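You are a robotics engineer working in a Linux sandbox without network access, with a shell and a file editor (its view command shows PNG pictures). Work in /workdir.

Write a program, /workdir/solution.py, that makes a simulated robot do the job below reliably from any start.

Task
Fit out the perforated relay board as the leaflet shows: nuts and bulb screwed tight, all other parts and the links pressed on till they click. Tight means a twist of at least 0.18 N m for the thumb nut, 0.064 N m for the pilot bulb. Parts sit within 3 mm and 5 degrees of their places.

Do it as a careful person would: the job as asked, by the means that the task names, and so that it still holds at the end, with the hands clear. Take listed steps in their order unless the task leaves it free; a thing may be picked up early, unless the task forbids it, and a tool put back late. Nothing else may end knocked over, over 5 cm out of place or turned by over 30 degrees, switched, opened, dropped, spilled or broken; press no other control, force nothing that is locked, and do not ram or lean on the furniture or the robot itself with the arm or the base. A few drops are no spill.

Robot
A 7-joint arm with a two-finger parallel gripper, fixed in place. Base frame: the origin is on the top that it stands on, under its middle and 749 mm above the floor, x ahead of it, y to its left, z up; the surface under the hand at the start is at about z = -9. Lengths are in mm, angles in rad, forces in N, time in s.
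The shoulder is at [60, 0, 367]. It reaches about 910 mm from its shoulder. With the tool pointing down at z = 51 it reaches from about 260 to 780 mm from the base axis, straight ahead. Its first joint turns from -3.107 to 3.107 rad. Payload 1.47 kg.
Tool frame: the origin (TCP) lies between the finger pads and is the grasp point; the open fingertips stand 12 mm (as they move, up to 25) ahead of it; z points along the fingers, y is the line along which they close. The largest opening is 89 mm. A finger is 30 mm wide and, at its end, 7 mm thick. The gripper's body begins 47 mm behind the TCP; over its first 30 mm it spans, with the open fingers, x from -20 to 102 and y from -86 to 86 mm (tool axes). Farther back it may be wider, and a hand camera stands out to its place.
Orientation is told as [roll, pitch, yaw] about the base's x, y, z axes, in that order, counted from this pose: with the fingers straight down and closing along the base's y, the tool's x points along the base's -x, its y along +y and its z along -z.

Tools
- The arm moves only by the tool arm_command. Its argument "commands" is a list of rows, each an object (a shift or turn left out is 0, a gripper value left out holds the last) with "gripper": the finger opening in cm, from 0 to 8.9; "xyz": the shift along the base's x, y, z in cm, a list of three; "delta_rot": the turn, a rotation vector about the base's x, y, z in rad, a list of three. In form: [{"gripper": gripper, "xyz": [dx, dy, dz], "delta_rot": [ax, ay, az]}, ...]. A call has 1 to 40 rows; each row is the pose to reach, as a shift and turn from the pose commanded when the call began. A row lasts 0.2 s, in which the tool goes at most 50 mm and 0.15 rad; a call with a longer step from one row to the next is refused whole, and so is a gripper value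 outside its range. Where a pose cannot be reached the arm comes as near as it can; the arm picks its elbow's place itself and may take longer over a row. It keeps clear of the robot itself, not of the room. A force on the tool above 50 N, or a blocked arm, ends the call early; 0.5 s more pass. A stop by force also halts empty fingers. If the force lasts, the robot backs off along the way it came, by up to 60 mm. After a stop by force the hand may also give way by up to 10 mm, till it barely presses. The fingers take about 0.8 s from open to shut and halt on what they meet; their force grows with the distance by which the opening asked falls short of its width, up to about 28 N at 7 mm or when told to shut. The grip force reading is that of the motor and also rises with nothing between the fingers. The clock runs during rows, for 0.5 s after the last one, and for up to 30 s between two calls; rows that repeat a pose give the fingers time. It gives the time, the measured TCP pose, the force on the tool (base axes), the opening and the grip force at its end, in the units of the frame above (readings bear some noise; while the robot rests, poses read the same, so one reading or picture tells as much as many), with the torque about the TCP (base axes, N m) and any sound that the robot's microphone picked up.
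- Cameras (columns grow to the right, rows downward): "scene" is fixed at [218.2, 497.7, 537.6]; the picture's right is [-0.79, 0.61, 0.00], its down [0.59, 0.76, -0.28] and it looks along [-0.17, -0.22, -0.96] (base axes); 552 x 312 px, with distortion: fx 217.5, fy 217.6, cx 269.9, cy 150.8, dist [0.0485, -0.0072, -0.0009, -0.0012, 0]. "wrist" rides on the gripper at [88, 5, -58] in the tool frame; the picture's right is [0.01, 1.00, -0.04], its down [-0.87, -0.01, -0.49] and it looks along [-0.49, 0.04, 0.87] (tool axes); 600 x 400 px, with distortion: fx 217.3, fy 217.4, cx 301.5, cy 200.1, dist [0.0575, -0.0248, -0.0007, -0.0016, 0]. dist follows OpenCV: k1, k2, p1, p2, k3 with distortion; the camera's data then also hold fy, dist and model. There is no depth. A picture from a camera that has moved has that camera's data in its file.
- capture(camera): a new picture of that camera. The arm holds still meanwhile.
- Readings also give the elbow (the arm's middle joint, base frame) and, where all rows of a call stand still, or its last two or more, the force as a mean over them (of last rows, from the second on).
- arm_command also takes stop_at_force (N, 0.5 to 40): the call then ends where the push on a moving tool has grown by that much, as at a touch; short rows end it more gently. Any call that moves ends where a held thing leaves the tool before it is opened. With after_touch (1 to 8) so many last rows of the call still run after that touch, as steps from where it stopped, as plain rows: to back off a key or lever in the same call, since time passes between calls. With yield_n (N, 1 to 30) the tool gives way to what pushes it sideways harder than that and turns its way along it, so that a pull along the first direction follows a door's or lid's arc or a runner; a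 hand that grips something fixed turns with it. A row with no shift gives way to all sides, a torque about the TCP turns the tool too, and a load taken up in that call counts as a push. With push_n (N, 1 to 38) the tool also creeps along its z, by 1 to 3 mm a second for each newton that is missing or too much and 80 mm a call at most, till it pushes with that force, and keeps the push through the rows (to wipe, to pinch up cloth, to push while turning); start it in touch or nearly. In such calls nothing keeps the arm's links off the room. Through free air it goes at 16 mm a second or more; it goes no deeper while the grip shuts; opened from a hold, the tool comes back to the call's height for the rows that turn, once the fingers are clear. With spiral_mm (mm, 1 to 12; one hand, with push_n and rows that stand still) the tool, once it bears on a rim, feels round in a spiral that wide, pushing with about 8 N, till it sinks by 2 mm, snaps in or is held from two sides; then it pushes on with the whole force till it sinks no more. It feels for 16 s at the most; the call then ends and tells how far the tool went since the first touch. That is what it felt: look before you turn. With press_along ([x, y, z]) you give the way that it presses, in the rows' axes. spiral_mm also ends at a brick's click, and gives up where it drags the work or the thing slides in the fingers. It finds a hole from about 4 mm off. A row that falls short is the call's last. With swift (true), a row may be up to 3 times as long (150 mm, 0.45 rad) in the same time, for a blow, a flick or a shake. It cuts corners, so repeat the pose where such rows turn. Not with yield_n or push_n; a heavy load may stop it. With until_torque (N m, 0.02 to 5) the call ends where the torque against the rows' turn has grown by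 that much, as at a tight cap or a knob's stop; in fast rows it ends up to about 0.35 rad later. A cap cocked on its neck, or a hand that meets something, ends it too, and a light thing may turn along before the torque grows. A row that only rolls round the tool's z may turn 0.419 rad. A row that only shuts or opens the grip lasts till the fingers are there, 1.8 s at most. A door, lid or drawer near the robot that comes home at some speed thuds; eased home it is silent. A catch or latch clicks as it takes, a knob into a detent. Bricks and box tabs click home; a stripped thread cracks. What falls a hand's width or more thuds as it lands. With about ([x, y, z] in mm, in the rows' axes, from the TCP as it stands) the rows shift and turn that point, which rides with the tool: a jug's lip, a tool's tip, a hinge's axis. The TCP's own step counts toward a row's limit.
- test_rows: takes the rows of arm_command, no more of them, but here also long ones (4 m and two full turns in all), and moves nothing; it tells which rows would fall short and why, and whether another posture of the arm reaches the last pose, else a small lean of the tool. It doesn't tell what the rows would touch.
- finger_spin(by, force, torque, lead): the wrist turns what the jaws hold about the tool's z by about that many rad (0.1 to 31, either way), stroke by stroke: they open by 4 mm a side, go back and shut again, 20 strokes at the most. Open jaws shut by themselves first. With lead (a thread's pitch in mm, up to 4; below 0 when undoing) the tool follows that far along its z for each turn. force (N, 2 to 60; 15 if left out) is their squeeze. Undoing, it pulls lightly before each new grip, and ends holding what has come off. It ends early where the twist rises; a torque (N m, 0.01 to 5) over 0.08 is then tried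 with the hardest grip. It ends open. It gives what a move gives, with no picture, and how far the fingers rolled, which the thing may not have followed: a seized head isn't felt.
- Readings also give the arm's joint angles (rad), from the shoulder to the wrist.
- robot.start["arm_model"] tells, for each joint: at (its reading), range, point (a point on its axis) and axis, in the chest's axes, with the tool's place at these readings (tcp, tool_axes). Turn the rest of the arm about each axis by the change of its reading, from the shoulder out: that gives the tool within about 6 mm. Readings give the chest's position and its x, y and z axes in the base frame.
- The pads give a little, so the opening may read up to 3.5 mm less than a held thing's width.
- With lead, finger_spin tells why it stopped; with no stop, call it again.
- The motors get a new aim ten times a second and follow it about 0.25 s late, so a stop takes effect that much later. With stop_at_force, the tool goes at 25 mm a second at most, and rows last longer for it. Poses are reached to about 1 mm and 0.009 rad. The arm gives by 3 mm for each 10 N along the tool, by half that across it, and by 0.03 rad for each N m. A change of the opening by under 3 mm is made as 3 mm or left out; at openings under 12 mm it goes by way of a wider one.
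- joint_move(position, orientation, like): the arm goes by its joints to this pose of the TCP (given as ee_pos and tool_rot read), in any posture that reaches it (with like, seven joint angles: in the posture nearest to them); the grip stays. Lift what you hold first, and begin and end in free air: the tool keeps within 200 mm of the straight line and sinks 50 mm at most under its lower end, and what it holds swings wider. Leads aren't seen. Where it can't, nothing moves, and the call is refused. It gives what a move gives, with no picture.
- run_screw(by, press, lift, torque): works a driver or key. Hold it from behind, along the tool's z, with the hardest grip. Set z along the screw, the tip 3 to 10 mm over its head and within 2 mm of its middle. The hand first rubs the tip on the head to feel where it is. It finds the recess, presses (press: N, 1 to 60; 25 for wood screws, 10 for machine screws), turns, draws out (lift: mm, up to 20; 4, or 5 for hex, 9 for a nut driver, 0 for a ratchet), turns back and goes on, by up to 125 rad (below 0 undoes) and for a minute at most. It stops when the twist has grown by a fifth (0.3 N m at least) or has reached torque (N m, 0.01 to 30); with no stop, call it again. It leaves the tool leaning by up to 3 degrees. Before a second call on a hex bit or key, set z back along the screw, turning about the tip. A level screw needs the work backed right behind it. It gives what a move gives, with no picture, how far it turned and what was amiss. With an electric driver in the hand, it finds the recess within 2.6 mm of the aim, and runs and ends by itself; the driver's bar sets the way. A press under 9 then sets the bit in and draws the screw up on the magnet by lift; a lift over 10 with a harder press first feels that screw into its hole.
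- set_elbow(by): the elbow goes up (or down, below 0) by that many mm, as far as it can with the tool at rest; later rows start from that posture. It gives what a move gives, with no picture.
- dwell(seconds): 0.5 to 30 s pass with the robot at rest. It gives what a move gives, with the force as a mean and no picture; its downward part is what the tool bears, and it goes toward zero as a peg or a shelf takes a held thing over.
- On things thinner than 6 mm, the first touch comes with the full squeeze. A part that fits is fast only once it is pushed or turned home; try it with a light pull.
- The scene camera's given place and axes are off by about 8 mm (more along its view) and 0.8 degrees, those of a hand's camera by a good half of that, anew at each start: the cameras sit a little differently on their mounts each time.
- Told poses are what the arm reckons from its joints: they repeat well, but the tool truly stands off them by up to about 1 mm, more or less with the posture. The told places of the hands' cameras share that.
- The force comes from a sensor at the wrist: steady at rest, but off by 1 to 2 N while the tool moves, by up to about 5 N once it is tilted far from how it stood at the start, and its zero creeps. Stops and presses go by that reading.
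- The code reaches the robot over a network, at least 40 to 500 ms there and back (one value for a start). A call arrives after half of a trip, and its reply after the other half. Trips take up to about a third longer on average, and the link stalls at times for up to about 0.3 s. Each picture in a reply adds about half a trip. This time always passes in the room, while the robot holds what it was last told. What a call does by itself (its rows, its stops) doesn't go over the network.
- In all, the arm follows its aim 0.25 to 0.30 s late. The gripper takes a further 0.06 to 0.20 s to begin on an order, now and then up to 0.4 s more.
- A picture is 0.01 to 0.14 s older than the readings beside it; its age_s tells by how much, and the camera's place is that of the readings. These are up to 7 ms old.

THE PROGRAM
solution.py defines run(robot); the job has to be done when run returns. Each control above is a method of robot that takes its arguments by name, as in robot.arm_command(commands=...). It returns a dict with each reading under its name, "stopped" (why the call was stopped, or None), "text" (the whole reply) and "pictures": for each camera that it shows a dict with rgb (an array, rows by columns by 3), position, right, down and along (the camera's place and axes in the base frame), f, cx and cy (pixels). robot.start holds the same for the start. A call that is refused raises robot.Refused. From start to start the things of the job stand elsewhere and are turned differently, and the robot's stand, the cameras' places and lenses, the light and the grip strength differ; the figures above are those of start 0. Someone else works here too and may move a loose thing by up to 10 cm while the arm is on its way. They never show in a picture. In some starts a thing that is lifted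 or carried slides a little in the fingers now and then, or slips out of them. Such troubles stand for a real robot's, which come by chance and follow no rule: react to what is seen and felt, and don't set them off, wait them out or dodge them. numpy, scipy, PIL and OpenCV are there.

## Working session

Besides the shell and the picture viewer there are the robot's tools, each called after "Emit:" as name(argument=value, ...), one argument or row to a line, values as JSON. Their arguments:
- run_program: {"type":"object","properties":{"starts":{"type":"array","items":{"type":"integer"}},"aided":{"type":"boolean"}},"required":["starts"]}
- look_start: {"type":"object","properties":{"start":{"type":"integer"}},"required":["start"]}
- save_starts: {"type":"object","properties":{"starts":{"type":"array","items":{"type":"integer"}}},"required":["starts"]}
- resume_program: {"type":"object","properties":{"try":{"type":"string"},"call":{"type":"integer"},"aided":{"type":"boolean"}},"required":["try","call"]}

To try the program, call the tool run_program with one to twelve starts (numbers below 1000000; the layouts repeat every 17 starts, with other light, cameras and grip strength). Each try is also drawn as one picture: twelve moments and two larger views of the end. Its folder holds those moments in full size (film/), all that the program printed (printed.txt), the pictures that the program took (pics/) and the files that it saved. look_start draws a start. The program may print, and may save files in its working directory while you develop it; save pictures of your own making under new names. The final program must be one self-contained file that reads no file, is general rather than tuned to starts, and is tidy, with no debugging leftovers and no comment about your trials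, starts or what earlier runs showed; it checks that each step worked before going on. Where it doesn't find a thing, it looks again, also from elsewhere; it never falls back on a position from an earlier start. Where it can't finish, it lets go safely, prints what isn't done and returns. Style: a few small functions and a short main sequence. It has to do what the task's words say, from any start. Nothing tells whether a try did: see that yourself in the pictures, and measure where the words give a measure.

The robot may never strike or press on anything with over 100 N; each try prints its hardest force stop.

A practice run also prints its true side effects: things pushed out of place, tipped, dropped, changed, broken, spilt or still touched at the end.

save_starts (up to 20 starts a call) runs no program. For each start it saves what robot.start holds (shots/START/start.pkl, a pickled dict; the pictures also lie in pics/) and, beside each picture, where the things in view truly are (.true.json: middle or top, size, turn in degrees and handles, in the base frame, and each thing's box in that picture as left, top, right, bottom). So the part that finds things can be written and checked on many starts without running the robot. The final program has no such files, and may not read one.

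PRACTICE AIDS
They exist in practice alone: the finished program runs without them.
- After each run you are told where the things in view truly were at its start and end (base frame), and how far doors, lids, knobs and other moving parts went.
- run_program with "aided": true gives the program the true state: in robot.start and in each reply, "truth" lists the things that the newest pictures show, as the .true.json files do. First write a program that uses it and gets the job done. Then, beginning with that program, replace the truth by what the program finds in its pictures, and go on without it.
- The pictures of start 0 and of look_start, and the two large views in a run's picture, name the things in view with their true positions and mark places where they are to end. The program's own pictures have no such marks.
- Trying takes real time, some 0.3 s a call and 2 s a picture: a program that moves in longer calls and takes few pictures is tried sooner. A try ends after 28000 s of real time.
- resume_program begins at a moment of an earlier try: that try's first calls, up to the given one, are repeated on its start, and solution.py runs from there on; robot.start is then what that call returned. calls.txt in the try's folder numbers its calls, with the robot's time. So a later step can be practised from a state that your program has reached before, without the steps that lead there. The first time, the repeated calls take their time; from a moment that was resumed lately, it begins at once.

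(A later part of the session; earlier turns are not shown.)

```bash
cd /workdir && cat src/20_view.py src/30_fit.py src/35_light.py src/37_find.py
```

```text
# ---------------------------------------------------------------- pictures

@lru_cache(8)
def pixel_rays(size, focal, centre, dist):
    """For each pixel, its point at a depth of 1 in the camera's frame."""
    pixels = grid(*map(range, size)).swapaxes(0, 1)
    flat = cv2.undistortPoints(((pixels - centre) / focal).reshape(-1, 1, 2), np.eye(3), dist)
    return np.insert(flat.reshape(pixels.shape), 2, 1, 2).astype(np.float32)


class View:
    """A picture of the hand camera with its lens and pose."""

    def __init__(self, picture, tool=None, gap=None, mount=np.eye(4)):
        self.told = shift(*picture["position"])
        axes = np.array([picture["right"], picture["down"], picture["along"]]).T
        self.told[:3, :3] = Rotation.from_matrix(axes).as_matrix()
        self.pose, self.tool, self.gap = self.told @ mount, tool, gap
        self.focal = np.array([picture["f"], picture.get("fy", picture["f"])])
        self.centre = np.array([picture["cx"], picture["cy"]])
        self.dist = np.array(picture.get("dist", np.zeros(5)), float)
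        self.rgb = np.asarray(picture["rgb"], np.uint8)
        self.size = self.rgb.shape[1::-1]
        self.rays = pixel_rays(self.size, *map(tuple, (self.focal, self.centre, self.dist)))
        self.hues = self.least_misfit = None

    @cached_property
    def fingers(self):
        """The depth of the fingers, drawn a little large, at each pixel."""
        half = [box("black", *spans + [(-1, 5.5 if k else 1.5), (-0.7, 2), (0, 1.5)]) for k, spans in enumerate(hand(self.gap)[:5])]
        return depth_of(self, [(half, self.tool @ np.diag([1, side, 1, 1])) for side in SIDES])

    def project(self, points):
        """The pixels of points; those outside the lens's field land far off the picture."""
        local = (points - self.pose[:3, 3]) @ self.pose[:3, :3]
        x, y = np.moveaxis(local[..., :2] / np.maximum(local[..., 2:], 1.0), -1, 0)
        k1, k2, p1, p2, k3 = self.dist
        r = np.minimum(x * x + y * y, 1.1 * np.sum((self.centre / self.focal) ** 2))
        gain = 1 + r * (k1 + r * (k2 + r * k3)) + np.clip(2 * (p1 * y + p2 * x), -0.1, 0.1)
        return np.stack([x * gain + p2 * r, y * gain + p1 * r], -1) * self.focal + self.centre

    def sample(self, image, points, fine=1, beyond=np.nan):
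        """What an image of this view holds at a grid of points, made that many times finer."""
        pixels = cv2.resize(np.float32(np.clip(self.project(points), -9999, 9999)), None, fx=fine, fy=fine)
        return cv2.remap(image, pixels, None, cv2.INTER_LINEAR, borderValue=(beyond,) * 4)


def smooth(image, sigma):
    return cv2.GaussianBlur(np.asarray(image, np.float32), (0, 0), sigma).reshape(image.shape)


def spread(image, known, sigma):
    """The image made up from its known pixels alone, near ones first."""
    both = np.dstack([image * known[..., None], known])
    both = smooth(both, sigma) + 0.01 * smooth(both, 3 * sigma) + 1e-5 * both.mean((0, 1)) + 1e-20
    return both[..., :-1] / both[..., -1:]


def frame_of(view, solids, pose, margin):
    """The corners of the picture's part that holds the solids."""
    pixels = view.project(apply(pose, corners_of(solids)))
    return np.clip([pixels.min(0) - margin, pixels.max(0) + margin + 1], 0, view.size).astype(int)


def window(frame):
    return np.s_[frame[0][1]:frame[1][1], frame[0][0]:frame[1][0]]


def draw(view, solids, pose, frame, fine=1):
    """The depth, colour number and normal of the solids in a frame of the view, at fine samples a pixel."""
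    camera = inv(pose) @ view.pose
    rays = cv2.resize(view.rays[window(frame)], None, fx=fine, fy=fine) @ camera[:3, :3].T
    depth, colours, normals = np.full(rays.shape[:2], np.inf), np.full(rays.shape[:2], -1), np.zeros(rays.shape, np.float32)
    for solid in solids:
        patch = window((np.clip(frame_of(view, [solid], pose, 3), *frame) - frame[0]) * fine)
        length, normal = solid.hit(camera[:3, 3], rays[patch])
        nearer = length < depth[patch]
        depth[patch][nearer], normals[patch][nearer] = length[nearer], normal[nearer]
        colours[patch][nearer] = list(COLOURS).index(solid.colour)
    return depth, colours, normals


def depth_of(view, things):
    """The depth at each pixel of the nearest of these pairs of solids and pose."""
    depth = np.full(view.size[::-1], np.inf, np.float32)
    for solids, pose in things:
        frame = frame_of(view, solids, pose, 3)
        if np.ptp(frame, axis=0).all():
            depth[window(frame)] = np.minimum(depth[window(frame)], draw(view, solids, pose, frame)[0])
    return depth


# ---------------------------------------------------------------- matching shapes to pictures

def paint(view, front, solids, pose, blur):
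    """The solids painted into a frame of the view, in the shades that fit the picture best.

    Front is the depth of all other things. Gives None where too little shows.
    """
    frame = frame_of(view, solids, pose, 6 + 3 * blur)
    patch, size = window(frame), frame[1] - frame[0]
    if size.min() < 8:
        return None
    fine = int(np.clip(250 / np.sqrt(size.prod()), 1, 4))
    depth, colours, normals = draw(view, solids, pose, frame, fine)
    layers = [np.isfinite(depth), np.float32(np.nan_to_num(depth, posinf=0))]
    lights = np.float32(np.dstack([np.ones(depth.shape), normals / 2, grid(*(np.linspace(-.5, .5, n) for n in depth.shape))]))
    layers += [lights * (colours == colour)[..., None] for colour in np.unique(colours[colours >= 0])]
    layers = np.dstack(layers).reshape(size[1], fine, size[0], fine, -1).mean(1).mean(2)
    inside = layers[..., 0] > 0
    depth = spread(layers[..., 1:2] / (layers[..., :1] + 1e-9), inside, 3)
    clear = front[patch] > depth[..., 0] - 1
    away = ndimage.distance_transform_edt(~inside)
    used = (away < 2 + 2 * blur) & (smooth(clear, blur) > 0.9)
    if (inside & used).sum() < 8:
        return None
    photo = np.sqrt(128 * (np.float32(view.rgb[patch]) + 6))
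    ground = spread(photo, (away > 1.5 + blur) & clear, 2 + blur)
    layers = smooth(layers, np.hypot(blur, 0.7))
    model, real = ground * (1 - layers[..., :1]), smooth(photo, blur)
    basis = layers[used][:, 2:].astype(float)
    shades = np.linalg.solve(basis.T @ basis + 0.01 * np.eye(basis.shape[1]), basis.T)
    model += layers[..., 2:] @ (shades @ (real - model)[used])
    edges = [np.stack(np.gradient(image, axis=(1, 0)), -1)[used] for image in (model, real)]
    points = apply(inv(pose) @ view.pose, (view.rays[patch] * depth)[used])
    return points, (real - model)[used], edges, ground[used], basis, shades


def compare(view, front, solids, pose, blur):
    """Normal equations for the nudge that makes the solids match the picture; the edges explained, and all edges."""
    painting = paint(view, front, solids, pose, blur)
    if painting is None:
        return np.zeros((7, 7)), np.zeros(2)
    points, errors, (drawn, seen), ground, basis, shades = painting
    pixels = [view.project(apply(pose @ nudge(step), points)) for step in 1e-3 * np.eye(7, 6)]
    terms = np.dstack([drawn @ (1e3 * (np.dstack(pixels[:6]) - pixels[6][..., None])), errors])
    terms -= np.tensordot(basis, np.tensordot(shades, terms, 1), 1)
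    shadow = unit(ground)[..., None]
    terms -= 0.6 * shadow * (shadow * terms).sum(1, keepdims=True)
    error = norm(terms[..., 6])
    terms = (terms / np.hypot(error, 2 * np.median(error) + 1)[:, None, None]).reshape(-1, 7)
    explained = 1 - np.sum((seen - drawn) ** 2) / np.sum(seen ** 2 + 1e-9)
    return terms.T @ terms / (2 + 6 * blur ** 2), np.array([explained, 1]) * len(points) ** 0.5


def match(sights, solids, pose, doubt, blurs=(3, 2, 2, 1.5, 1, 1, .7, .7, 1)):
    """How well the solids explain the sights, and their refined pose; doubt limits its six ways to move."""
    total, stiffness = np.zeros(6), 1 / np.square(doubt)
    for blur in blurs:
        sums, edges = map(sum, zip(*(compare(*sight, solids, pose @ nudge(total), blur) for sight in sights)))
        total -= np.linalg.solve(sums[:6, :6] + np.diag(stiffness), sums[:6, 6] + stiffness * total)
    return edges[0] / (edges[1] + 1e-9), pose @ nudge(total)


# ---------------------------------------------------------------- telling colours apart

TONE = np.float32([(1 / 3, 1 / 3, 1 / 3), (.707, 0, -.707), (-.408, .816, -.408)])


def hues_of(rgb):
    """Log brightness and two colour contrasts."""
    light = np.float32(rgb).mean(-1, keepdims=True) + 6
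    return np.concatenate([np.log(light), np.float32(rgb) @ TONE[1:].T / light], -1)


def commonest(logs):
    """The densest cluster among the logs of colours."""
    logs = logs[::1 + len(logs) // 600]
    alike = norm((logs - logs[:, None]) @ TONE.T / [0.4, 0.04, 0.03]) < 1
    return np.median(logs[alike[alike.sum(1).argmax()]], 0)


def ground_in(view, board, size):
    """Which pixels look at the board's top, which at the table around it, and their places on a board of nominal size."""
    camera = inv(board) @ view.pose
    rays = view.rays @ camera[:3, :3].T
    x, y, _ = np.moveaxis(camera[:3, 3] - rays * camera[2, 3] / np.minimum(rays[..., 2:], -0.01), -1, 0)
    edge = np.where(np.isinf(view.fingers), np.maximum(abs(x) - BOARD[0] * size, abs(y) - BOARD[1] * size), 1)
    return edge < 0, (edge > 15) & (abs(x) < 600) & (y > -260) & (y < np.where(abs(x) < 250, 190, 260)), np.dstack([x, y]) / size


def holes_hidden(view, places):
    """For each pixel: from -1 where the board's holes show to 1 where they should but do not."""
    grey, perforated = np.log(view.rgb.mean(2, keepdims=True) + 6), (abs(places) < PITCH * (HOLES / 2 - 1)).all(2)
    waves = np.clip(grey - smooth(grey, 2), -0.1, 0.1) * np.exp(2j * PI * places / PITCH)
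    strength = np.hypot(*(smooth(wave, view.focal[0] / 40) for wave in (waves.real, waves.imag))).min(2)
    usual = np.percentile(np.r_[strength[perforated], 0.01], 80)
    return perforated * np.clip(1.5 - 4 * strength / usual, -1, 1)


def table_tint(views, board, size):
    """The log of the table's colour against the board's."""
    differences = []
    for view in views:
        logs = np.log(smooth(view.rgb, 2) + 6)
        on_board, on_table, _ = ground_in(view, board, size)
        near = ndimage.distance_transform_edt(~on_board) < view.focal[0] / 2
        differences.append(commonest(logs[on_table & near]) - commonest(logs[on_board]))
    return np.median(differences, 0)


def misfit(seen, hue, looseness=1):
    """Minus the log of how likely a surface of that hue is to look as seen."""
    way, strength = unit(hue[..., 1:] + np.float32([0.001, 0])), looseness * norm(hue[..., 1:])
    light, u, v = np.moveaxis(seen - hue, -1, 0)
    along, across = np.hypot(0.06, 0.3 * strength), np.hypot(0.035, 0.14 * strength)
    squares = (light / 0.3) ** 2 + ((u * way[..., 0] + v * way[..., 1]) / along) ** 2
    return (squares + ((v * way[..., 0] - u * way[..., 1]) / across) ** 2 + np.log(along * across / 0.002)) / 2


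def read_hues(view, board, size, tint):
    """Gives the view its hues, with the light taken out by what the table and the board show of it."""
    on_board, on_table, places = ground_in(view, board, size)
    ground = np.float32(np.where(on_board[..., None], 0, tint) + np.log(106))
    light = (np.log(smooth(view.rgb, 2) + 6) - ground)[2::4, 2::4]
    known = (on_board | on_table)[2::4, 2::4]
    known &= norm((light - commonest(light[known])) @ TONE.T / [0.8, 0.08, 0.05]) < 1
    light = cv2.resize(spread(light, known, view.focal[0] / 30), view.size)
    view.hues = hues_of((smooth(view.rgb, 0.6) + 6) / np.exp(light) - 6)
    misfits = [misfit(view.hues, hues_of(rgb)) - 0.7 * (name == "wood") for name, rgb in COLOURS.items() if name != "maroon"]
    misfits.append(misfit(view.hues, hues_of(np.exp(ground - 0.1) - 6), 0.4) - 1 + np.float32(holes_hidden(view, places)))
    view.least_misfit = np.minimum(np.min(misfits, 0), 5)


def likeness(view, colour, patch=...):
    """For each pixel, how well this colour explains it against the best of all colours and the ground."""
    return np.exp(view.least_misfit[patch] - misfit(view.hues[patch], hues_of(COLOURS[colour]))).clip(0, 1)


def colouring(sights, solids, pose):
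    """From 0 to 1: how well the sights show each of the solids' colours where it should be."""
    sums = np.zeros((len(COLOURS), 2))
    for view, front in sights:
        frame = frame_of(view, solids, pose, 3)
        if np.ptp(frame, axis=0).all():
            depth, colours, _ = draw(view, solids, pose, frame)
            for k, colour in enumerate(COLOURS):
                values = likeness(view, colour, window(frame))[(colours == k) & (depth < front[window(frame)])]
                sums[k] += values.sum(), len(values)
    totals, areas = sums.T + 1e-9
    return np.exp(np.average(np.log(totals / areas + 0.03), weights=areas ** 0.5))


# ---------------------------------------------------------------- finding parts by their colours

CELL = 2.0


def marks_of(solids, rest):
    """What a shape shows from above: for each colour its weight and points, and last the points just beside it."""
    half, sky = int(norm(apply(rest, corners_of(solids))[:, :2]).max()) + 8, 1e5
    view = View({"position": (0, 0, sky), "right": (1, 0, 0), "down": (0, -1, 0), "along": (0, 0, -1),
                 "f": sky, "cx": half, "cy": half, "rgb": np.zeros((2 * half, 2 * half))})
    depth, colours, _ = draw(view, solids, rest, np.array([(0, 0), view.size]))
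    away, nearest = ndimage.distance_transform_edt(colours < 0, return_indices=True)
    points = apply(view.pose, view.rays * depth[tuple(nearest)][..., None])
    areas = np.bincount(colours[colours >= 0])
    patches = [(colour, colours == colour) for colour in np.argsort(-areas) if areas[colour] > 30]
    marks = []
    for colour, patch in patches + [(patches[0][0], abs(away - 4.5) < 1)]:
        inset = ndimage.distance_transform_edt(patch)
        spots = np.random.default_rng(0).permutation(points[inset >= min(2, inset.max() / 2)])[:40]
        marks.append((list(COLOURS)[colour], areas[colour] ** 0.25, spots))
    return marks


def evidence(sights, colour, layers):
    """How much of a colour the sights show at each of these grids of points, trusting steep rays most."""
    sums = 0
    for view, front in sights:
        weight = np.maximum(-unit(view.rays) @ np.float32(view.pose[2, :3]), 0) ** 4 * (smooth(np.isinf(front), 1) > 0.95)
        image = np.dstack([likeness(view, colour) * weight, weight])
        sums += np.array([view.sample(image, points, 4, 0) for points in layers])
    return sums[..., 0] / np.maximum(sums[..., 1], 0.3 * min(len(sights), 4))


def search(sights, solids, rest, yaws, ground, reach, bases=()):
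    """The scores and poses, best first, of the places for a shape that rests on the ground or on one of the bases."""
    colours, weights, spots = zip(*marks_of(solids, rest))
    radius = norm(spots[-1][:, :2]).max()
    counts = np.ceil((np.array(reach) + radius) / (4 * CELL)) + 2
    nodes = grid(*(np.arange(-count, count + 1) * 4 * CELL for count in counts), [0])[:, :, 0]
    nodes[..., 2] = height_of(bases, apply(ground, nodes))
    cells = cv2.resize(nodes, None, fx=4, fy=4).reshape(-1, 3)
    heights, levels = zip(*(np.unique((points[:, 2] / 3).round() * 3, return_inverse=True) for points in spots))
    stacks = [evidence(sights, colour, [apply(ground @ shift(z=z), nodes) for z in zs]) for colour, zs in zip(colours, heights)]
    stacks[-1] = 1 - stacks[-1]
    middle = spots[0][:, :2].mean(0)
    promise = smooth(stacks[0][np.bincount(levels[0]).argmax()], min(norm(spots[0][:, :2] - middle).max() + 6, 30) / CELL / 2)
    promise = ndimage.maximum_filter(promise, 1 + 2 * int(norm(middle) / CELL)).ravel() + 1e-6
    promise *= (abs(cells[:, :2]) <= reach).all(1)
    places = np.flatnonzero(promise > min(0.3 * promise.max(), 0.06))
    best, turns = np.zeros((2, len(places)))
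    for yaw in np.arange(0, yaws, min(2.5 / radius, 0.15)):
        scores = 1
        for weight, points, level, stack in zip(weights, spots, levels, stacks):
            offsets = np.c_[level, (apply(turn(z=yaw), points)[:, :2] / CELL).round()] @ stack.strides // stack.itemsize
            scores *= (stack.take(offsets.astype(int)[:, None] + places).mean(0) + 0.03) ** (weight / sum(weights))
        best, turns = np.maximum(scores, best), np.where(scores > best, yaw, turns)
    while best.any():
        peak = best.argmax()
        yield best[peak], ground @ shift(*cells[places[peak]]) @ turn(z=turns[peak]) @ rest
        best[norm(cells[places] - cells[places[peak]]) < max(radius, 20)] = 0
```

```bash
cd /workdir && cat src/50_arm.py src/55_board.py
```

```text
# ---------------------------------------------------------------- the arm

SHOULDER, MAST = np.array([60.0, 0.0]), np.array([-112.0, 172.0])
STAND = [box("black", (-165, 139), (-132, 218), (62, 116)), peg("black", 117, -20, 12), peg("black", 100, 0, 62)], np.eye(4)
STAND_ROOM = [box("black", (-165, 141), (-133, 219), (-30, 106))], np.eye(4)  # what the hand keeps out of
WRIST = (0, 0, -247)  # in the tool's frame
LEVERS = np.array([500, 500, 500, 450, 250, 250, 120])  # about how far each joint moves the hand for a rad
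GIVE = np.array([0.25, 0.25, 0.38])  # how far the tool gives way for each newton
OPEN, RELEASE = 88.0, 2.5  # the widest opening, and how far each finger goes back to let go


def azimuth(point):
    return np.arctan2(*(point[:2] - SHOULDER)[::-1])


def inner_limit(height):
    """How near to the shoulder's axis the upright tool moves freely at that height."""
    return 220 + 0.7 * np.clip(height - 130, 0, 200)


def within(point, inset=0.0):
    """The point, moved that far inside the range of the upright tool."""
    radius = np.clip(norm(point[:2] - SHOULDER), max(inner_limit(0) + inset, inner_limit(point[2] + 20)), 745 - inset)
    side = min(azimuth(point), 1.8 - inset / radius)
    return np.r_[SHOULDER + radius * np.array([np.cos(side), np.sin(side)]), point[2]]


def under_wrist(pose):
    """Where the TCP would be if the tool hung straight down from the wrist."""
    return apply(pose, WRIST) + WRIST


def upright(point, spin=0.0):
    """The tool pointing down at a point, its camera turned by spin from the side away from the arm."""
    return shift(*point[:3]) @ turn(z=azimuth(point) + spin) @ DOWN


def raised(pose, height):
    """The pose itself if it is that high and not too near to the shoulder, or else one above it that is."""
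    point = under_wrist(pose)
    rise = max(height - pose[2, 3], inner_limit(point[2]) - 2 - norm(point[:2] - SHOULDER))
    return shift(*within(point + [0, 0, rise], rise / 5) - point) @ pose if rise > 0 else pose


def between(start, end, step=45.0, swing=0.14):
    """Poses along the straight way from start to end, one for each row."""
    way, spin = end[:3, 3] - start[:3, 3], rotvec(inv(start) @ end)
    count = int(np.ceil(max(norm(way) / step, norm(spin) / swing, 1e-6)))
    return [shift(*way * k / count) @ start @ turn(*spin * k / count) for k in range(1, count + 1)]


def stages(start, end, leg):
    """Joint angles from start to end, which move the hand by at most that much from one to the next."""
    return np.linspace(start, end, 2 + int(norm((end - start) * LEVERS) / leg))


def path_through(stops):
    return [pose for a, b in zip(stops, stops[1:]) if not np.allclose(a, b, atol=1e-3) for pose in between(a, b)]


@lru_cache(64)
def hand_points(width, slack=0.0, step=4.0):
    """Points of the hand, in the tool's frame, as it opens from a width by the slack on each side."""
    points = []
    for spans, coarse in zip(hand(width), (1, 2, 2, 3, 3, 3, 7, 7, 7)):
        spans[1, 1] += slack
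        points.append(grid(*(np.linspace(a, b, 2 + int((b - a) / step / coarse)) for a, b in spans)).reshape(-1, 3))
    return np.vstack([np.vstack(points) * [1, side, 1] for side in SIDES])


def clearance(points, things, enough, upward=1):
    """How far the points keep from the things, up to enough; room above a thing counts upward times."""
    for solids, pose in things:
        corners = apply(pose, corners_of(solids))
        near = apply(inv(pose), points[((points > corners.min(0) - enough) & (points < corners.max(0) + enough)).all(1)])
        for solid in solids if len(near) else ():
            planes = solid.planes / norm(solid.planes[:, :3] @ pose[:3, :3].T / [1, 1, upward])[:, None]
            enough = min(enough, (near @ planes[:, :3].T + planes[:, 3]).max(1).min())
            if enough <= 0:
                return 0
    return enough


def from_under(pose, load):
    """The nearest pose beside this one at which the load is not under the overhang of the robot's stand."""
    poses = (shift(*way * distance) @ pose for distance in range(0, 400, 3) for way in np.array([(1, 0), (0, 1), (0, -1)]))
    return next(pose for pose in poses if clearance(apply(pose, load), [STAND_ROOM], 3) >= 3)


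def relief(things, floor):
    """A function that tells how far points have to rise to pass freely over the things and the floor's height."""
    def cells(points):
        return np.int32(np.clip(points[:, :2] / 4 + 250.5, 0, 499))

    heights = np.full((500, 500), floor, np.float32)
    shapes = [apply(pose, solid.corners) for solids, pose in things for solid in solids]
    for corners in sorted(shapes, key=lambda shape: shape[:, 2].max()):
        cv2.fillConvexPoly(heights, cv2.convexHull(cells(corners)), max(corners[:, 2].max(), floor))
    heights = cv2.dilate(heights, cv2.getStructuringElement(cv2.MORPH_ELLIPSE, (7, 7))).T + 15
    return lambda points: (heights[tuple(cells(points).T)] - points[:, 2]).max()


class Arm:
    """Moves the tool to absolute poses and keeps the latest readings."""

    def __init__(self, robot):
        self.robot, self.model = robot, robot.start["arm_model"]
        self.chest = shift(*robot.start["chest position"])
        self.mount, self.zero = np.eye(4), np.zeros(3)
        self.owed, self.popped = 0, False  # how many clicks are yet to be heard; whether something came loose
        self.misses = []  # poses at which something went wrong
        self.read(robot.start)

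    def read(self, reply):
        self.reply = reply
        self.aim = self.pose = shift(*reply["ee_pos"])
        self.pose[:3, :3] = Rotation.from_euler("xyz", reply["tool_rot"]).as_matrix() @ TOOL_ZERO[:3, :3]
        self.gap, self.force = reply["finger_gap"], reply["wrist_force"] - self.zero
        self.joints = np.array(reply["joint angles"])
        return reply

    def call(self, control, **arguments):
        try:
            reply = getattr(self.robot, control)(**arguments)
        except self.robot.Refused as refusal:
            raise Trouble(refusal) from refusal
        sounds = "".join(re.findall("heard.*", reply["text"]))
        self.owed = max(self.owed + sounds.count("pop") - sounds.count("snap"), 0)
        self.popped = bool(self.owed) and (self.popped or "pop" in sounds)
        return self.read(reply) if "ee_pos" in reply else reply

    def rows(self, poses, gap=None, **options):
        """Runs through the poses, and notes the commanded pose that the next rows count from."""
        for first in range(0, len(poses), 40):
            start, batch = self.aim, poses[first:first + 40]
            commands = [{"xyz": ((pose - start)[:3, 3] / 10).tolist(), "delta_rot": rotvec(pose @ inv(start)).tolist(),
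                         **({} if gap is None else {"gripper": float(np.clip(gap, 0, OPEN)) / 10})} for pose in batch]
            reply = self.call("arm_command", commands=commands, **options)
            if "on the row's line" in reply["text"]:
                way = unit((batch[-1] - start)[:3, 3])
                self.aim = shift(*way * (way @ (self.pose - start)[:3, 3])) @ start
            if reply["stopped"] or "out of reach" in reply["text"] or "push_n" in options:
                break
            self.aim = batch[-1]
        return self.reply

    def move(self, pose, gap=None, step=45.0, rest=1, **options):
        return self.rows(between(self.aim, pose, step) + [pose] * rest, gap, **options)

    def grip(self):
        """Shuts the fingers, and again if a jolt has halted them."""
        for _ in range(3):
            if not self.rows([self.aim], 0)["stopped"]:
                break

    def lift(self, distance):
        return self.move(shift(z=distance) @ self.aim, step=8, rest=0)

    def lower(self, distance):
        """Goes down from free air until something is touched; forces count from here."""
        self.zero = self.zero + self.force
        return self.move(shift(z=-distance) @ self.aim, step=1, rest=0, stop_at_force=4)

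    def press(self, force, done):
        """Pushes down in small steps, steering against drift but yielding to side forces; tells whether that force did it."""
        line = self.aim
        for _ in range(16):
            if done() or self.force[2] > force - 1.5:
                break
            drift = np.clip((line - self.pose)[:2, 3] + GIVE[:2] * self.force[:2], -1.5, 1.5)
            aim = nudge(np.r_[0.8 * drift, -min(GIVE[2] * (force - self.force[2]), 2), 0.7 * rotvec(line @ inv(self.pose))])
            if self.move(shift(*self.aim[:3, 3]) @ aim @ shift(*-self.aim[:3, 3]) @ self.aim, step=0.45, rest=0)["stopped"]:
                break
        result = done()
        if norm(self.force) > 3:
            self.move(shift(*(self.pose - line)[:3, 3] - 0.1 * GIVE * self.force) @ line, step=2.5)
            self.ease()
        return result

    def ease(self):
        """Gives way until the tool is all but free of load."""
        for _ in range(4):
            if norm(self.force - [0, 0, 2]) > 3:
                self.move(shift(*np.clip(0.8 * GIVE * (self.force - [0, 0, 2]), -2, 2)) @ self.aim, step=2)
                self.aim = self.pose

    def forward(self, joints):
        """The tool's pose at these joint angles, and each joint's axis and a point on it."""
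        pose, axes, points = self.chest, [], []
        for angle, axis, point in zip(joints - self.model["at"], np.array(self.model["axis"]), np.array(self.model["point"])):
            axes.append(pose[:3, :3] @ axis)
            points.append(apply(pose, point))
            pose = pose @ shift(*point) @ turn(*axis * angle) @ shift(*-point)
        tool = shift(*self.model["tcp"])
        tool[:3, :3] = np.array(self.model["tool_axes"]).T
        return pose @ tool, np.array(axes), np.array(points)

    def solve(self, pose, joints, margins=0.0):
        """The joint angles near these that reach the pose, or None."""
        low, high = (np.array(self.model["range"]) + np.outer(margins, [1, -1])).T
        swivel = joints[2]
        for _ in range(40):
            high[2] = max(swivel, np.interp(joints[3], [1.9, 2.9], [2.3, 0.3]))  # the folded forearm must pass the shoulder
            joints = np.clip(joints, low, high)
            tool, axes, points = self.forward(joints)
            error = np.r_[(pose - tool)[:3, 3] / 300, rotvec(pose @ inv(tool))]
            if norm(error) < 1e-3:
                return joints
            slopes = np.c_[np.cross(axes, tool[:3, 3] - points) / 300, axes].T
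            step = np.linalg.pinv(slopes) @ error
            slopes[:, (joints <= low) & (step < 0) | (joints >= high) & (step > 0)] = 0
            step = slopes.T @ np.linalg.solve(slopes @ slopes.T + 1e-4 * np.eye(6), error)
            joints = joints + step * min(1, 0.4 / norm(step))
        return None

    def posture(self, pose):
        """Joint angles that reach the pose with the elbow high and the arm clear of its column and mast, or None."""
        point = under_wrist(pose)
        side, outside = azimuth(point), norm(point[:2] - SHOULDER) > inner_limit(point[2]) - 2
        seed = np.array([min(side, 1.3), 0.3, max(side - 1.3, 0), 2.2, 0, 0.6, wrap(side - heading(pose))])
        joints = self.solve(pose, seed, [.1, .1, .1, .03, .1, .1, .04]) if outside else None
        if joints is None:
            return None
        points = self.forward(joints)[2][:, :2]
        return joints if norm(np.linspace(points[1:], points[:-1]) - MAST).min() > 118 and norm(points[4] - SHOULDER) > 124 else None

    def reaches(self, pose):
        """Whether the tool gets to the pose from above."""
        return self.posture(pose) is not None and self.posture(raised(pose, pose[2, 3] + 40)) is not None

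    def sweep(self, start, end):
        """The tool's poses as the joints go evenly from start to end."""
        return [self.forward(joints)[0] for joints in stages(start, end, 25)]

    def swing(self, pose, joints):
        """Goes to the pose by the joints."""
        angles = Rotation.from_matrix((pose @ TOOL_ZERO)[:3, :3]).as_euler("xyz")
        try:
            self.call("joint_move", position=pose[:3, 3].tolist(), orientation=angles.tolist(), like=joints.tolist())
            self.aim = self.pose if self.reply["stopped"] else pose
        except Trouble:
            self.rows(path_through([self.aim, *self.sweep(self.joints, joints)[1:-1], pose]) + [pose])
        self.check_at(pose)

    def check_at(self, pose):
        """Makes sure that the tool is at the pose. If the arm is cramped, it stretches out to be free for the next try."""
        stopped = self.reply["stopped"]
        if "left the tool" in (stopped or ""):
            raise Trouble("it has slipped out of the fingers")
        if stopped or norm((pose - self.pose)[:3, 3]) > 15:
            self.misses.append(pose)
            point = under_wrist(self.pose)
            if not stopped:
                self.move(shift(*within(point + [0, 0, 20], 130) - point) @ self.pose, step=5, stop_at_force=5)
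            raise Trouble(f"the arm did not get there ({stopped or 'out of reach'})")

    def creep(self, pose, gap=None):
        """Goes straight to the pose, ready to stop at a touch."""
        if not np.allclose(self.aim, pose) or gap is not None and abs(gap - self.gap) > 1:
            self.move(pose, gap, stop_at_force=10)
            self.check_at(pose)

    def route(self, pose, seeds, bow, rise_of):
        """The stops of a way to the pose that is bowed outward by that much, each as low as it may be, with its joint angles."""
        stops, low = [self.aim], min(self.aim[2, 3], pose[2, 3])
        for k, seed in enumerate(seeds[1:-1], 1):
            tool = self.forward(seed)[0]
            stops.append(shift(*unit(tool[:2, 3] - SHOULDER) * bow * np.sin(PI * k / (len(seeds) - 1)), low - tool[2, 3]) @ tool)
        heights = np.full(len(seeds), low - 1)
        for _ in range(15):
            tools, before = [raised(*pair) for pair in zip([*stops, pose], heights)], heights.copy()
            postures = [self.solve(*pair) for pair in zip(tools[:-1], seeds)] + [self.posture(tools[-1])]
            for k, ends in enumerate(zip(postures, postures[1:])):
                level = min(tools[k][2, 3], tools[k + 1][2, 3])
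                rises = [(level, 15)] if any(end is None for end in ends) else [(tool[2, 3], rise_of(tool)) for tool in self.sweep(*ends)]
                needed = max((max(z, level) + rise + 2 for z, rise in rises if rise > 0), default=-np.inf)
                heights[k:k + 2] = np.maximum(heights[k:k + 2], needed)
            if (heights == before).all():
                return list(zip(tools, postures))
        return []

    def travel(self, pose, floor, things=(STAND_ROOM,), gap=None, load=()):
        """Goes to the pose over the floor's height and the things. A load goes by the way that keeps it lowest."""
        def exposure(stops):
            places = np.array([self.aim, *(tool for tool, _ in stops), pose])[:, :3, 3]
            return norm(np.diff(places, axis=0)) @ (places[1:, 2] + places[:-1, 2] - 2 * floor) if stops else np.inf

        points, rise_of = np.vstack([hand_points(self.gap, 0, 8), *load]), relief(things, floor)
        postures = (self.posture(raised(pose, pose[2, 3] + rise)) for rise in range(0, 200, 15))
        last = next((joints for joints in postures if joints is not None), self.joints)
        leg, bows = (70, range(-150, 151, 50)) if len(load) else (700, [0])
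        way = min((self.route(pose, stages(self.joints, last, leg), bow, lambda tool: rise_of(apply(tool, points))) for bow in bows),
                  key=exposure)
        if not way:
            self.misses.append(pose)
            raise Trouble("there is no free way")
        if way[0][0] is not self.aim:
            self.move(way[0][0], step=25, rest=0)
            self.check_at(way[0][0])
        for stop in way[1:]:
            self.swing(*stop)
        self.creep(pose, gap)

    def look(self):
        return View(self.call("capture", camera="wrist")["pictures"]["wrist"], self.pose, self.gap, self.mount)

    def look_from(self, pose, floor):
        self.travel(pose, floor)
        return self.look()

# ---------------------------------------------------------------- finding the board

def spot_board(views):
    """The rough pose of the board's top: the grey rectangle with table all round it."""
    points = grid(np.arange(-100, 800, 4), np.arange(-700, 700, 4), [5])[:, :, 0]
    near = abs(norm(points[..., :2]) - 370) < 170
    maps = []
    for view in views:
        logs = np.log(view.sample(smooth(view.rgb, 1.5), points) + 5)
        logs -= np.nanmedian(logs[near], 0)
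        grey = np.clip((logs[..., 2] - logs[..., 0]) / 0.1 - 1, -1, 1)
        maps.append(np.where(logs.mean(2) > -0.6, grey, 0))
    greyness, best = sum(maps).astype(np.float32), (-np.inf,)
    for yaw in np.arange(-PI, 0, 0.03):
        x, y = abs(grid(*[np.arange(-248, 249, 4)] * 2) @ turn(z=yaw)[:2, :2]).transpose(2, 0, 1)
        edge = np.maximum(x - 172, y - 124)
        score = cv2.filter2D(greyness, -1, (edge < -6) - 2.0 * (abs(edge - 20) < 14), borderType=cv2.BORDER_CONSTANT)
        best = max(best, (score.max(), yaw, score.argmax()))
    pose = shift(*points.reshape(-1, 3)[best[2]]) @ turn(z=best[1])
    return pose if inv(pose)[1, 3] < 0 else pose @ turn(z=PI)


def dark_spots(view, plane):
    """The small dark spots that the view shows on a plane, in the plane's x and y."""
    points = grid(np.arange(-200, 200, .8), np.arange(-160, 160, .8), [0])[:, :, 0]
    grey = np.log(view.sample(view.rgb.mean(2), apply(plane, points)) + 10)
    depth = np.nan_to_num(smooth(grey, 3) - smooth(grey, 1.5))
    i, j = np.nonzero(((depth == ndimage.maximum_filter(depth, 7)) & (depth > 0.015))[1:-1, 1:-1])
    middle = depth[i + 1, j + 1]
    offsets = [(a - b) / (2 * (a + b - 2 * middle) - 1e-9)
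               for a, b in ((depth[i, j + 1], depth[i + 2, j + 1]), (depth[i + 1, j], depth[i + 1, j + 2]))]
    return points[i + 1, j + 1, :2] + 0.8 * np.transpose(offsets)


def find_holes(view, plane):
    """The pixels of the board's holes and their places on the board."""
    def pixels(spots):
        return view.project(apply(plane, np.insert(spots, 2, 0, -1)))

    spots = dark_spots(view, plane)
    z = spots @ [1, 1j]
    waves = np.outer(2 * PI / PITCH / np.arange(.8, 1.25, .005), np.exp(1j * np.arange(-.15, .15, .005))).ravel()
    phases = np.outer(waves, z[::4])
    wave = waves[np.argmax(abs(np.exp(1j * phases.real).sum(1)) + abs(np.exp(1j * phases.imag).sum(1)))]
    index = np.c_[(wave * z).real, (wave * z).imag]
    index = (index - np.angle(np.exp(1j * index).sum(0))) / (2 * PI) + 40
    for limit in (0.3, 0.2, 0.15, 0.12):
        good = (norm(index - index.round()) < limit) & (abs(index - 40).max(1) < 39)
        if good.sum() < 400:
            raise Trouble("the board's holes are not in view")
        warp = cv2.findHomography(spots[good], index[good].round())[0]
        index = cv2.perspectiveTransform(spots[None], warp)[0]
    spots, index = spots[good], index[good].round().astype(int)
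    nodes = pixels(cv2.perspectiveTransform(grid(range(81), range(81)), inv(warp)))
    votes = np.float32(-0.3) * (abs(nodes - view.centre) < view.centre - 12).all(2)
    votes[tuple(index.T)] = 1
    counts = cv2.matchTemplate(votes, np.ones(HOLES, np.float32), cv2.TM_CCORR)
    index = index - np.unravel_index(counts.argmax(), counts.shape) - (HOLES - 1) / 2
    inside = (abs(index) < HOLES / 2).all(1)
    return pixels(spots[inside]), np.insert(index[inside] * PITCH, 2, 0, 1)


def board_in_camera(view, plane):
    """The pose of a board of nominal size in the camera's frame."""
    pixels, places = find_holes(view, plane)
    fit = least_squares(lambda step: (view.project(apply(plane @ nudge(step), places)) - pixels).ravel(),
                        np.zeros(6), loss="soft_l1", f_scale=0.2)
    return inv(view.pose) @ plane @ nudge(fit.x)


def calibrate(views, plane, height):
    """The pose of the board's top, the size of all things and the error of the camera's mount."""
    seen = [board_in_camera(view, plane) for view in views]

    def misfit(x):
        errors = [x[:6] / [5, 5, 5, .01, .01, .01], x[9:11] / 0.001, [(plane[2, 3] + x[8] - height) / 0.2]]
        for view, board in zip(views, seen):
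            sized = shift(*board[:3, 3] * x[12]) @ board
            error = inv(plane @ nudge(x[6:12])) @ view.told @ nudge(x) @ sized
            errors += [error[:3, 3] / 0.3, rotvec(error) / 0.0015]
        return np.concatenate(errors)

    fit = least_squares(misfit, np.zeros(13), loss="soft_l1", f_scale=3, x_scale="jac")
    return plane @ nudge(fit.x[6:12]), 1 + fit.x[12], nudge(fit.x)


def find_board(arm, reach):
    """Looks for the board, feels its height and sets the camera right; gives its pose, its size and the table's tint."""
    arm.move(shift(z=max(0, 350 - arm.pose[2, 3])) @ arm.pose, 0)
    sides = np.array([0.8, 0, -0.8]) * np.copysign(1, arm.pose[1, 3])
    board = spot_board([arm.look_from(upright(shift(*SHOULDER) @ turn(z=side) @ [reach, 0, 350, 1]), 305) for side in sides])
    views = [arm.look_from(upright(within(apply(board, (x, 0, 0)), 45), spin) @ turn(y=lean) @ shift(z=-distance), 50)
             for x, spin, lean, distance in ((0, -2.1, .45, 170), (-70, -1.1, 0, 80), (0, 0, -.25, 120),
                                             (0, 1.1, .45, 170), (70, 2.1, 0, 80))]
    heights = []
    for x in (70, -70):
        arm.travel(upright(apply(board, (x, 20, 55))), 45)
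        if not arm.lower(55)["stopped"]:
            raise Trouble("the board is not where it seemed")
        heights.append(arm.pose[2, 3] - fingertip(arm.gap))
    board, size, arm.mount = calibrate(views, board, np.mean(heights))
    return board, size, table_tint(views, board, size)
```

```bash
cd /workdir && cat src/60_bench.py src/70_plan.py
```

```text
# ---------------------------------------------------------------- the bench: where things are, and moving among them

SURVEY = [(-400, 1, (-170, -50, 70, 180)), (-220, -1, (160, 70, -50, -170)), (0, -1, (-150, -30, 100)),
          (220, 1, (-170, -50, 70, 160)), (400, -1, (180, 70, -50, -170))]  # each: x, the camera's side, and the ys
TABLE, SLOT = (560, 280), 38  # how far the table is searched along the board's x and y; the spacing of the links' rack
FLAT, RACKED, ASKEW = ((4, 4, rise, lean, lean, .15) for rise, lean in ((.3, .002), (1, .03), (4, .2)))  # doubts of a pose
STILL = (2, 2, .1, .001, .001, .01)
LEAFLET = [box("white", 235, (190 + 0.586 * z, 410), (z, z + 24)) for z in range(0, 288, 24)]


class Bench:
    """Knows the board and the parts, looks at them and moves the hand among them."""

    def __init__(self, arm, board, size, tint):
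        self.arm, self.size, self.tint = arm, size, tint
        self.board, *self.parts = kit(size)
        self.board.pose, self.table = board, board @ shift(z=-BOARD[2])
        self.hold, self.board.done = None, True

    def things(self, *left_out):
        """The solids and pose of all that stands on the table, without the racks."""
        known = [part for part in (self.board, *self.parts) if part.pose is not None and part not in left_out]
        return [(LEAFLET, self.table), *((part.solids, part.pose) for part in known)]

    def racks(self):
        return [([box("wood", *part.rack[:2], np.array([0, part.rack[2]]) - part.rack[3])], part.rack_pose)
                for part in self.parts if part.rack_pose is not None]

    def obstacles(self, *left_out):
        table, mast = box("wood", 900, 900, (-99, 0)), peg("black", 45, 0, 1000, *MAST)
        return [([table], self.table), ([mast], np.eye(4)), STAND_ROOM, *self.things(*left_out), *self.racks()]

    def go(self, pose, gap=None):
        """Takes the empty hand to the pose; on a long way it keeps above all loose parts, wherever they may be."""
        far = norm((pose - self.arm.pose)[:2, 3]) > 120
        tallest = max((part.corners[:, 2].max() for part in self.parts if not (part.mounted or part.rack[3])), default=0)
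        self.arm.travel(pose, self.table[2, 3] + far * tallest, self.obstacles(), gap)

    def carry(self, pose):
        arm, load = self.arm, self.hold.points()
        arm.creep(from_under(arm.aim, load))
        arm.travel(from_under(pose, load), self.table[2, 3], self.obstacles(self.hold.part), load=load)
        arm.creep(pose)

    def look(self):
        view = self.arm.look()
        read_hues(view, self.board.pose, self.size, self.tint)
        return view

    def look_at(self, point, spin, distance, back, lean=0.0):
        """Looks at a point from the nearest free pose to the one that is that far above it and back from it."""
        points, things = hand_points(self.arm.gap, 0, 12), self.obstacles()
        for rise, inset in sorted(product(range(0, 150, 15), range(0, 200, 20)), key=sum):
            pose = upright(within(point + [0, 0, rise], inset)) @ turn(y=lean) @ turn(z=-spin) @ shift(-back, 0, -distance)
            if clearance(apply(pose, points), things, 20) >= 20 and self.arm.reaches(pose):
                self.go(pose)
                return self.look()
        raise Trouble("there is no place to look from")

    def look_down(self, point, side=1):
        lean = np.clip((norm(point[:2] - SHOULDER) - 290) / 300, 0, 0.35)
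        return self.look_at(np.r_[point[:2], self.table[2, 3] + 150], 0.8 * side, 0, 65, lean)

    def looks_down(self, places):
        """The views that can be had for these pairs of point and side."""
        views = [view for place in places if (view := attempt(self.look_down, *place))]
        if not views:
            raise Trouble("no picture could be taken")
        return views

    def close_ups(self, part):
        """Views of the part from three sides."""
        length, top = abs(part.corners[:, 0]).max(), apply(part.pose, part.corners)[:, 2].max()
        return [self.look_at(np.r_[apply(part.pose, part.middle + [k * max(length - 40, 0), 0, 0])[:2], top],
                             1.8 * k, 45, 45 - 30 * abs(k)) for k in np.array([-1, 0, 1]) * np.copysign(1, self.arm.joints[6])]

    def sights(self, views, things):
        """Each view with the depth of what may hide a part in it."""
        return [(view, np.minimum(view.fingers, depth_of(view, [STAND, *things]))) for view in views]

    def refine(self, part, pose, views, *doubts):
        """How well a loose part fits the views, and its pose. Each doubt but the first counts only if it fits clearly better."""
        views = sorted(views, key=lambda view: norm((view.pose - pose)[:2, 3]))[:5]
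        sights, best = self.sights(views, self.things(part) + self.racks()), (-np.inf, pose)
        for doubt in doubts:
            middle = shift(*apply(pose, part.middle))
            quality, fitted = match(sights, moved(part.solids, inv(middle) @ pose), middle, doubt)
            pose = fitted @ inv(middle) @ pose
            best = (quality, pose) if quality > best[0] + 0.05 else best
        return best[0] * np.clip(colouring(sights, part.solids, best[1]) / 0.55, 0.14, 1), best[1]

    def settle(self, part, pose, views):
        """Notes the pose of a part that stands as it was laid out; tells how well it fits the views."""
        quality, part.pose = self.refine(part, pose, views, RACKED if part.rack[3] else FLAT)
        part.rack_pose = part.pose if part.rack[3] else None
        return quality

    def refine_seated(self, part):
        """Notes how a mounted part is shifted on the board or leans on its host; tells how far its top is off."""
        top = np.array([0, 0, part.spots[0][2][2]])
        quality, pose = match(self.sights(self.close_ups(part), self.things(part)), part.solids, part.pose,
                              [2, 2, 2, .04, .04, 1e-4 if part.folds == ROUND else .05])
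        if quality < 0.2:
            return np.full(3, np.inf)
        pose = inv(part.goal) @ pose
        x, y, z = apply(pose, top) - top
        part.pose = part.goal @ (shift(x, y) if part.host is self.board else turn(-y / top[2], x / top[2])) @ turn(z=heading(pose))
        return np.array([x, y, z])

    def overview(self):
        return self.looks_down((apply(self.table, (x, y, 0)), side) for x, side, ys in SURVEY for y in ys)

    def find_group(self, parts, views):
        """Finds one part, or several that stand in a row in any order."""
        sights, found = self.sights(views, self.things(*parts)), []
        slots = [shift(x=(k - (len(parts) - 1) / 2) * SLOT * self.size) for k in range(len(parts))]
        for order in permutations(slots):
            row = [solid for part, slot in zip(parts, order) for solid in moved(part.solids, slot)]
            score, pose = next(search(sights, row, shift(z=parts[0].rack[3]), 2 * PI / parts[0].folds, self.table, TABLE))
            found.append((score, pose @ np.array(order)))
        for part, pose in zip(parts, best_of(found)[1]):
            self.settle(part, pose, views)

    def survey(self):
        """Looks over the whole table and finds the parts: large ones first, and last the row of links."""
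        views, links = self.overview(), [part for part in self.parts if part.name.endswith("link")]
        for part in sorted(self.parts, key=lambda part: round(ConvexHull(part.corners).volume))[::-1]:
            if part not in links:
                self.find_group([part], views)
        self.find_group(links, views)
        bulb, carrier = self.parts[-2:]
        bulb.pose = bulb.rack_pose = shift(*bulb.pose[:3, 3]) @ turn(z=heading(carrier.pose))

    def ground_under(self, part):
        return shift(*apply(part.pose, part.middle)[:2], self.table[2, 3])

    def confirm(self, part):
        """Looks closely at a part; tells whether it still stands as it was laid out."""
        views, score, pose = self.close_ups(part), 1, part.pose
        if not part.rack[3]:
            score, pose = next(search(self.sights(views, self.things(part, self.board)), part.solids, part.rests[0], 2 * PI,
                                      self.ground_under(part), (16, 16)))
        return score > 0.3 and self.settle(part, pose, views) > 0.27

    def guesses(self, part, views, ground, reach, count):
        """Scores and poses, best first, for a part that has strayed: that many for each way in which it can lie."""
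        bases = [base for base in (self.board, self.parts[0], part.host) if base is not part]
        sights, tops = self.sights(views, self.things(part, *bases)), [(base.solids, base.pose) for base in bases] + self.racks()
        found = [islice(search(sights, part.solids, rest, 2 * PI, ground, reach, tops), count) for rest in part.rests]
        return sorted(chain(*found), key=lambda guess: -guess[0])

    def examine(self, part):
        """Looks closely at where a strayed part may be; gives the best fit, trusted less for each try in vain there."""
        views = self.close_ups(part)
        poses = [pose for _, pose in self.guesses(part, views, self.ground_under(part), (25, 25), 1)]
        poses += [pose for pose in (part.pose, part.rack_pose, part.goal @ shift(z=3))
                  if pose is not None and norm((pose - part.pose)[:2, 3]) < 40]
        fits = [self.refine(part, pose, views, FLAT, ASKEW) for pose in poses]
        quality, pose = best_of((quality + 0.03 * (tilt(pose) < 0.3), pose) for quality, pose in fits)
        return quality * 0.85 ** sum(norm((pose - tried)[:3, 3]) < 10 for tried in part.tries), pose

    def seek(self, part, views, ground, reach):
        """Examines the likeliest places that the views show, and the part's last one; tells whether it is found."""
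        places, fits, last = [], [], part.pose
        for _, pose in self.guesses(part, views, ground, reach, 3):
            if all(norm(apply(pose, part.middle) - apply(place, part.middle)) > 25 for place in places):
                places.append(pose)
        for part.pose in (*places[:3], last):
            fits.append(self.examine(part))
            if fits[-1][0] > 0.5:
                break
        _, part.pose = best_of([(0.28, last), *fits])
        return part.pose is not last

    def locate(self, part):
        """Measures the part, looking for it first nearby and then everywhere if it has strayed; tells whether it is found."""
        ground = self.ground_under(part)
        part.strayed = part.strayed or not self.confirm(part)
        if not part.strayed:
            return True
        views = self.looks_down((apply(ground @ turn(z=k * PI / 2), (70, 0, 0)), (-1) ** k) for k in range(4))
        return self.seek(part, views, ground, (170, 170)) or self.seek(part, self.overview(), self.table, TABLE)

    def free_spot(self, part):
        """A point just over the table with room round it, well within reach of a leaning hand."""
        things = self.things(part) + self.racks()
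        spots = apply(self.table, grid(range(-440, 441, 30), range(-250, 141, 30), [8]).reshape(-1, 3))
        return max((spot for spot in spots if azimuth(spot) < 1.4),
                   key=lambda spot: clearance(spot[None], things, 75) + 0.3 * clearance(spot + [(0, 0, 35)], things, 120, 4)
                   - 0.3 * abs(norm(spot[:2] - SHOULDER) - 430) - 0.03 * norm(spot - part.pose[:3, 3]))

    def stopovers(self, part):
        """Choices of poses in which to set a part down, in its rack or on a free spot; the most upright first."""
        spot = self.free_spot(part)
        places = [shift(*spot) @ turn(z=azimuth(spot) + k * PI / 4) for k in (1, 3, 5, 7)]
        rests = part.rests[0], turn(y=0.3) @ part.rests[0], *part.rests[1:]
        choices = [[pose for place in places for pose in part.alike(place @ rest)]
                   for rest in rests if tilt(rest) < tilt(part.pose) + 0.25]
        return choices if part.rack_pose is None else [part.alike(part.rack_pose), *choices]

    def shows(self, view, part):
        """Whether the view shows the part where it was thought to be, or cannot tell."""
        quality, pose = self.refine(part, part.pose, [view], STILL)
        return quality == 0 or quality > 0.1 and norm((pose - part.pose)[:3, 3]) < 3.5

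    def check_around(self, part):
        """Makes sure of the later parts that stand near this one or near its way to the board."""
        others = [other for other in self.parts[self.parts.index(part) + 1:] if not other.rack[3]]
        points = np.linspace(part.goal[:3, 3], part.pose[:3, 3], 4)[1::2]
        for k, point in enumerate(points):
            distances = [norm(points[:, :2] - other.pose[:2, 3]) for other in others]
            near = [other for other, distance in zip(others, distances) if distance.argmin() == k and distance[k] < 170]
            view = self.look_down(point, -np.copysign(1, self.arm.joints[6])) if near else None
            for other in near:
                if not self.shows(view, other):
                    self.locate(other)

    def check_host(self, host):
        """Measures a part that is to take another, unless it is fast on the board and has taken one already."""
        proven = host.host is self.board and any(part.mounted and part.host is host for part in self.parts)
        if host is not self.board and not proven:
            self.refine_seated(host)


# ---------------------------------------------------------------- choosing a grip

@dataclass
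class Hold:
    """A way to hold a part, with the tool's poses where it is taken and where it may be put."""
    part: Part
    width: float
    grasp: np.ndarray  # the tool's pose in the part's frame
    take: np.ndarray
    puts: tuple
    slack: float  # how far each finger stands off the part before it is taken
    rough: bool = False  # whether the part may turn as the fingers shut

    def overlap(self, tool):
        """How far the tool must rise from this pose to have the fingers above the part."""
        return apply(tool, self.points())[:, 2].max() - apply(tool, hand_points(self.width))[:, 2].min()

    def points(self):
        """Points of the part's box in the tool's frame."""
        spans = zip(self.part.corners.min(0), self.part.corners.max(0))
        return apply(inv(self.grasp), grid(*(np.linspace(a, b, 2 + int((b - a) / 12)) for a, b in spans)).reshape(-1, 3))


def strain(tool):
    """How awkward a pose of the tool is for the arm."""
    return 8 * tilt(tool @ DOWN) ** 2 + (wrap(heading(tool) - azimuth(tool[:3, 3])) / 2.4) ** 4


def grasps_of(grips, frame, flips, poses):
    """The ways to use the grips that keep the fingers pointing downward at all the poses: least cost, cost, width and grasp."""
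    for rank, (axis, width, point, depth) in enumerate(grips):
        for flip, pitch in product(flips, np.radians(range(-180, 180, 6))):
            grasp = frame @ shift(*point) @ turn(z=flip + axis + PI / 2) @ DOWN @ turn(y=pitch)
            leans = np.array([min(tilt(pose @ grasp @ DOWN) for pose in choices) for choices in poses])
            for offset, share in product((0, 4, -4, 8, -8, 11, -11, 13, -13), (1, 0.5, 0)) if leans.max() < 1.25 else ():
                cost = 0.4 * rank + (offset / 10) ** 2 + 0.7 * (1 - share) ** 2
                yield cost + 8 * leans @ leans, cost, width, grasp @ shift(offset, 0, share * depth - fingertip(width))


def stance(arm, tools, width, slacks, things, limit):
    """The cheapest of these tool poses that is free and in reach: its cost, the pose and the fingers' slack."""
    best = limit, None, None
    for tool in sorted(tools, key=strain):
        if strain(tool) >= best[0]:
            break
        if clearance(apply(tool, hand_points(width, min(slacks))), things, 1, 4) < 1:
            continue
        room, slack = best_of((clearance(apply(tool, hand_points(width, slack)), things, min(slack + 1.5, 6), 4), slack)
                              for slack in slacks)
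        cost = strain(tool) + 8 / room - 8 / min(max(slacks) + 1.5, 6)
        cost += sum(3 * np.exp(-norm(np.r_[(tool - miss)[:2, 3] / 30, rotvec(tool @ inv(miss)) / 0.4]) ** 2) for miss in arm.misses)
        if cost < best[0] and arm.reaches(tool):
            best = cost, tool, slack
    return best


def plan(bench, part, grips, *goals, level=None):
    """The best hold that takes the part to each goal, or None. A goal is a choice of poses.

    Rough grips are told in a level frame instead of the part's own.
    """
    best, limit, things, rough = None, 40, bench.obstacles(part), level is not None
    starts, frame = ([part.pose], inv(part.pose) @ level) if rough else (part.alike(part.pose), np.eye(4))
    flips = (0, PI) if len(starts) == 1 else (0,)
    for least, cost, width, grasp in sorted(grasps_of(grips, frame, flips, (starts, *goals)), key=lambda way: way[0]):
        if least >= limit:
            break
        if clearance(hand_points(width + 4) - [0, 0, 4], [(part.solids, inv(grasp))], 1.5) < 1.5:
            continue
        take_cost, take, slack = stance(bench.arm, starts @ grasp, width, (7, 4.5, 2.5), things, limit - cost)
        cost += take_cost
        put_costs, puts, _ = zip(*(stance(bench.arm, goal @ grasp, width, (RELEASE,), things, limit - cost) for goal in goals))
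        if all(tool is not None for tool in (take, *puts)) and cost + sum(put_costs) < limit:
            best, limit = Hold(part, width, grasp, take, puts, slack, rough), cost + sum(put_costs)
    return best


def rough_plan(bench, part):
    """The best hold across the part's outline as it lies, good only for taking it to a free spot, or None."""
    corners = apply(part.pose, part.corners)
    level = shift(*apply(part.pose, part.middle)) @ turn(z=np.radians(cv2.minAreaRect(np.float32(corners[:, :2]))[2]))
    height, grips = level[2, 3] - corners[:, 2].min(), []
    for axis in np.arange(8) * PI / 8:
        way = turn(z=axis)[:3, 0]
        spans = apply(inv(level), corners) @ way
        grips.append((axis, np.ptp(spans), way * (spans.min() + spans.max()) / 2, 0.7 * height))
    grips = sorted((grip for grip in grips if grip[1] < OPEN - 8), key=lambda grip: grip[1])
    goal = shift(*bench.free_spot(part)) @ [shift(z=height) @ turn(z=k * PI / 2) @ inv(level) @ part.pose for k in range(4)]
    return plan(bench, part, grips, goal, level=level)
```

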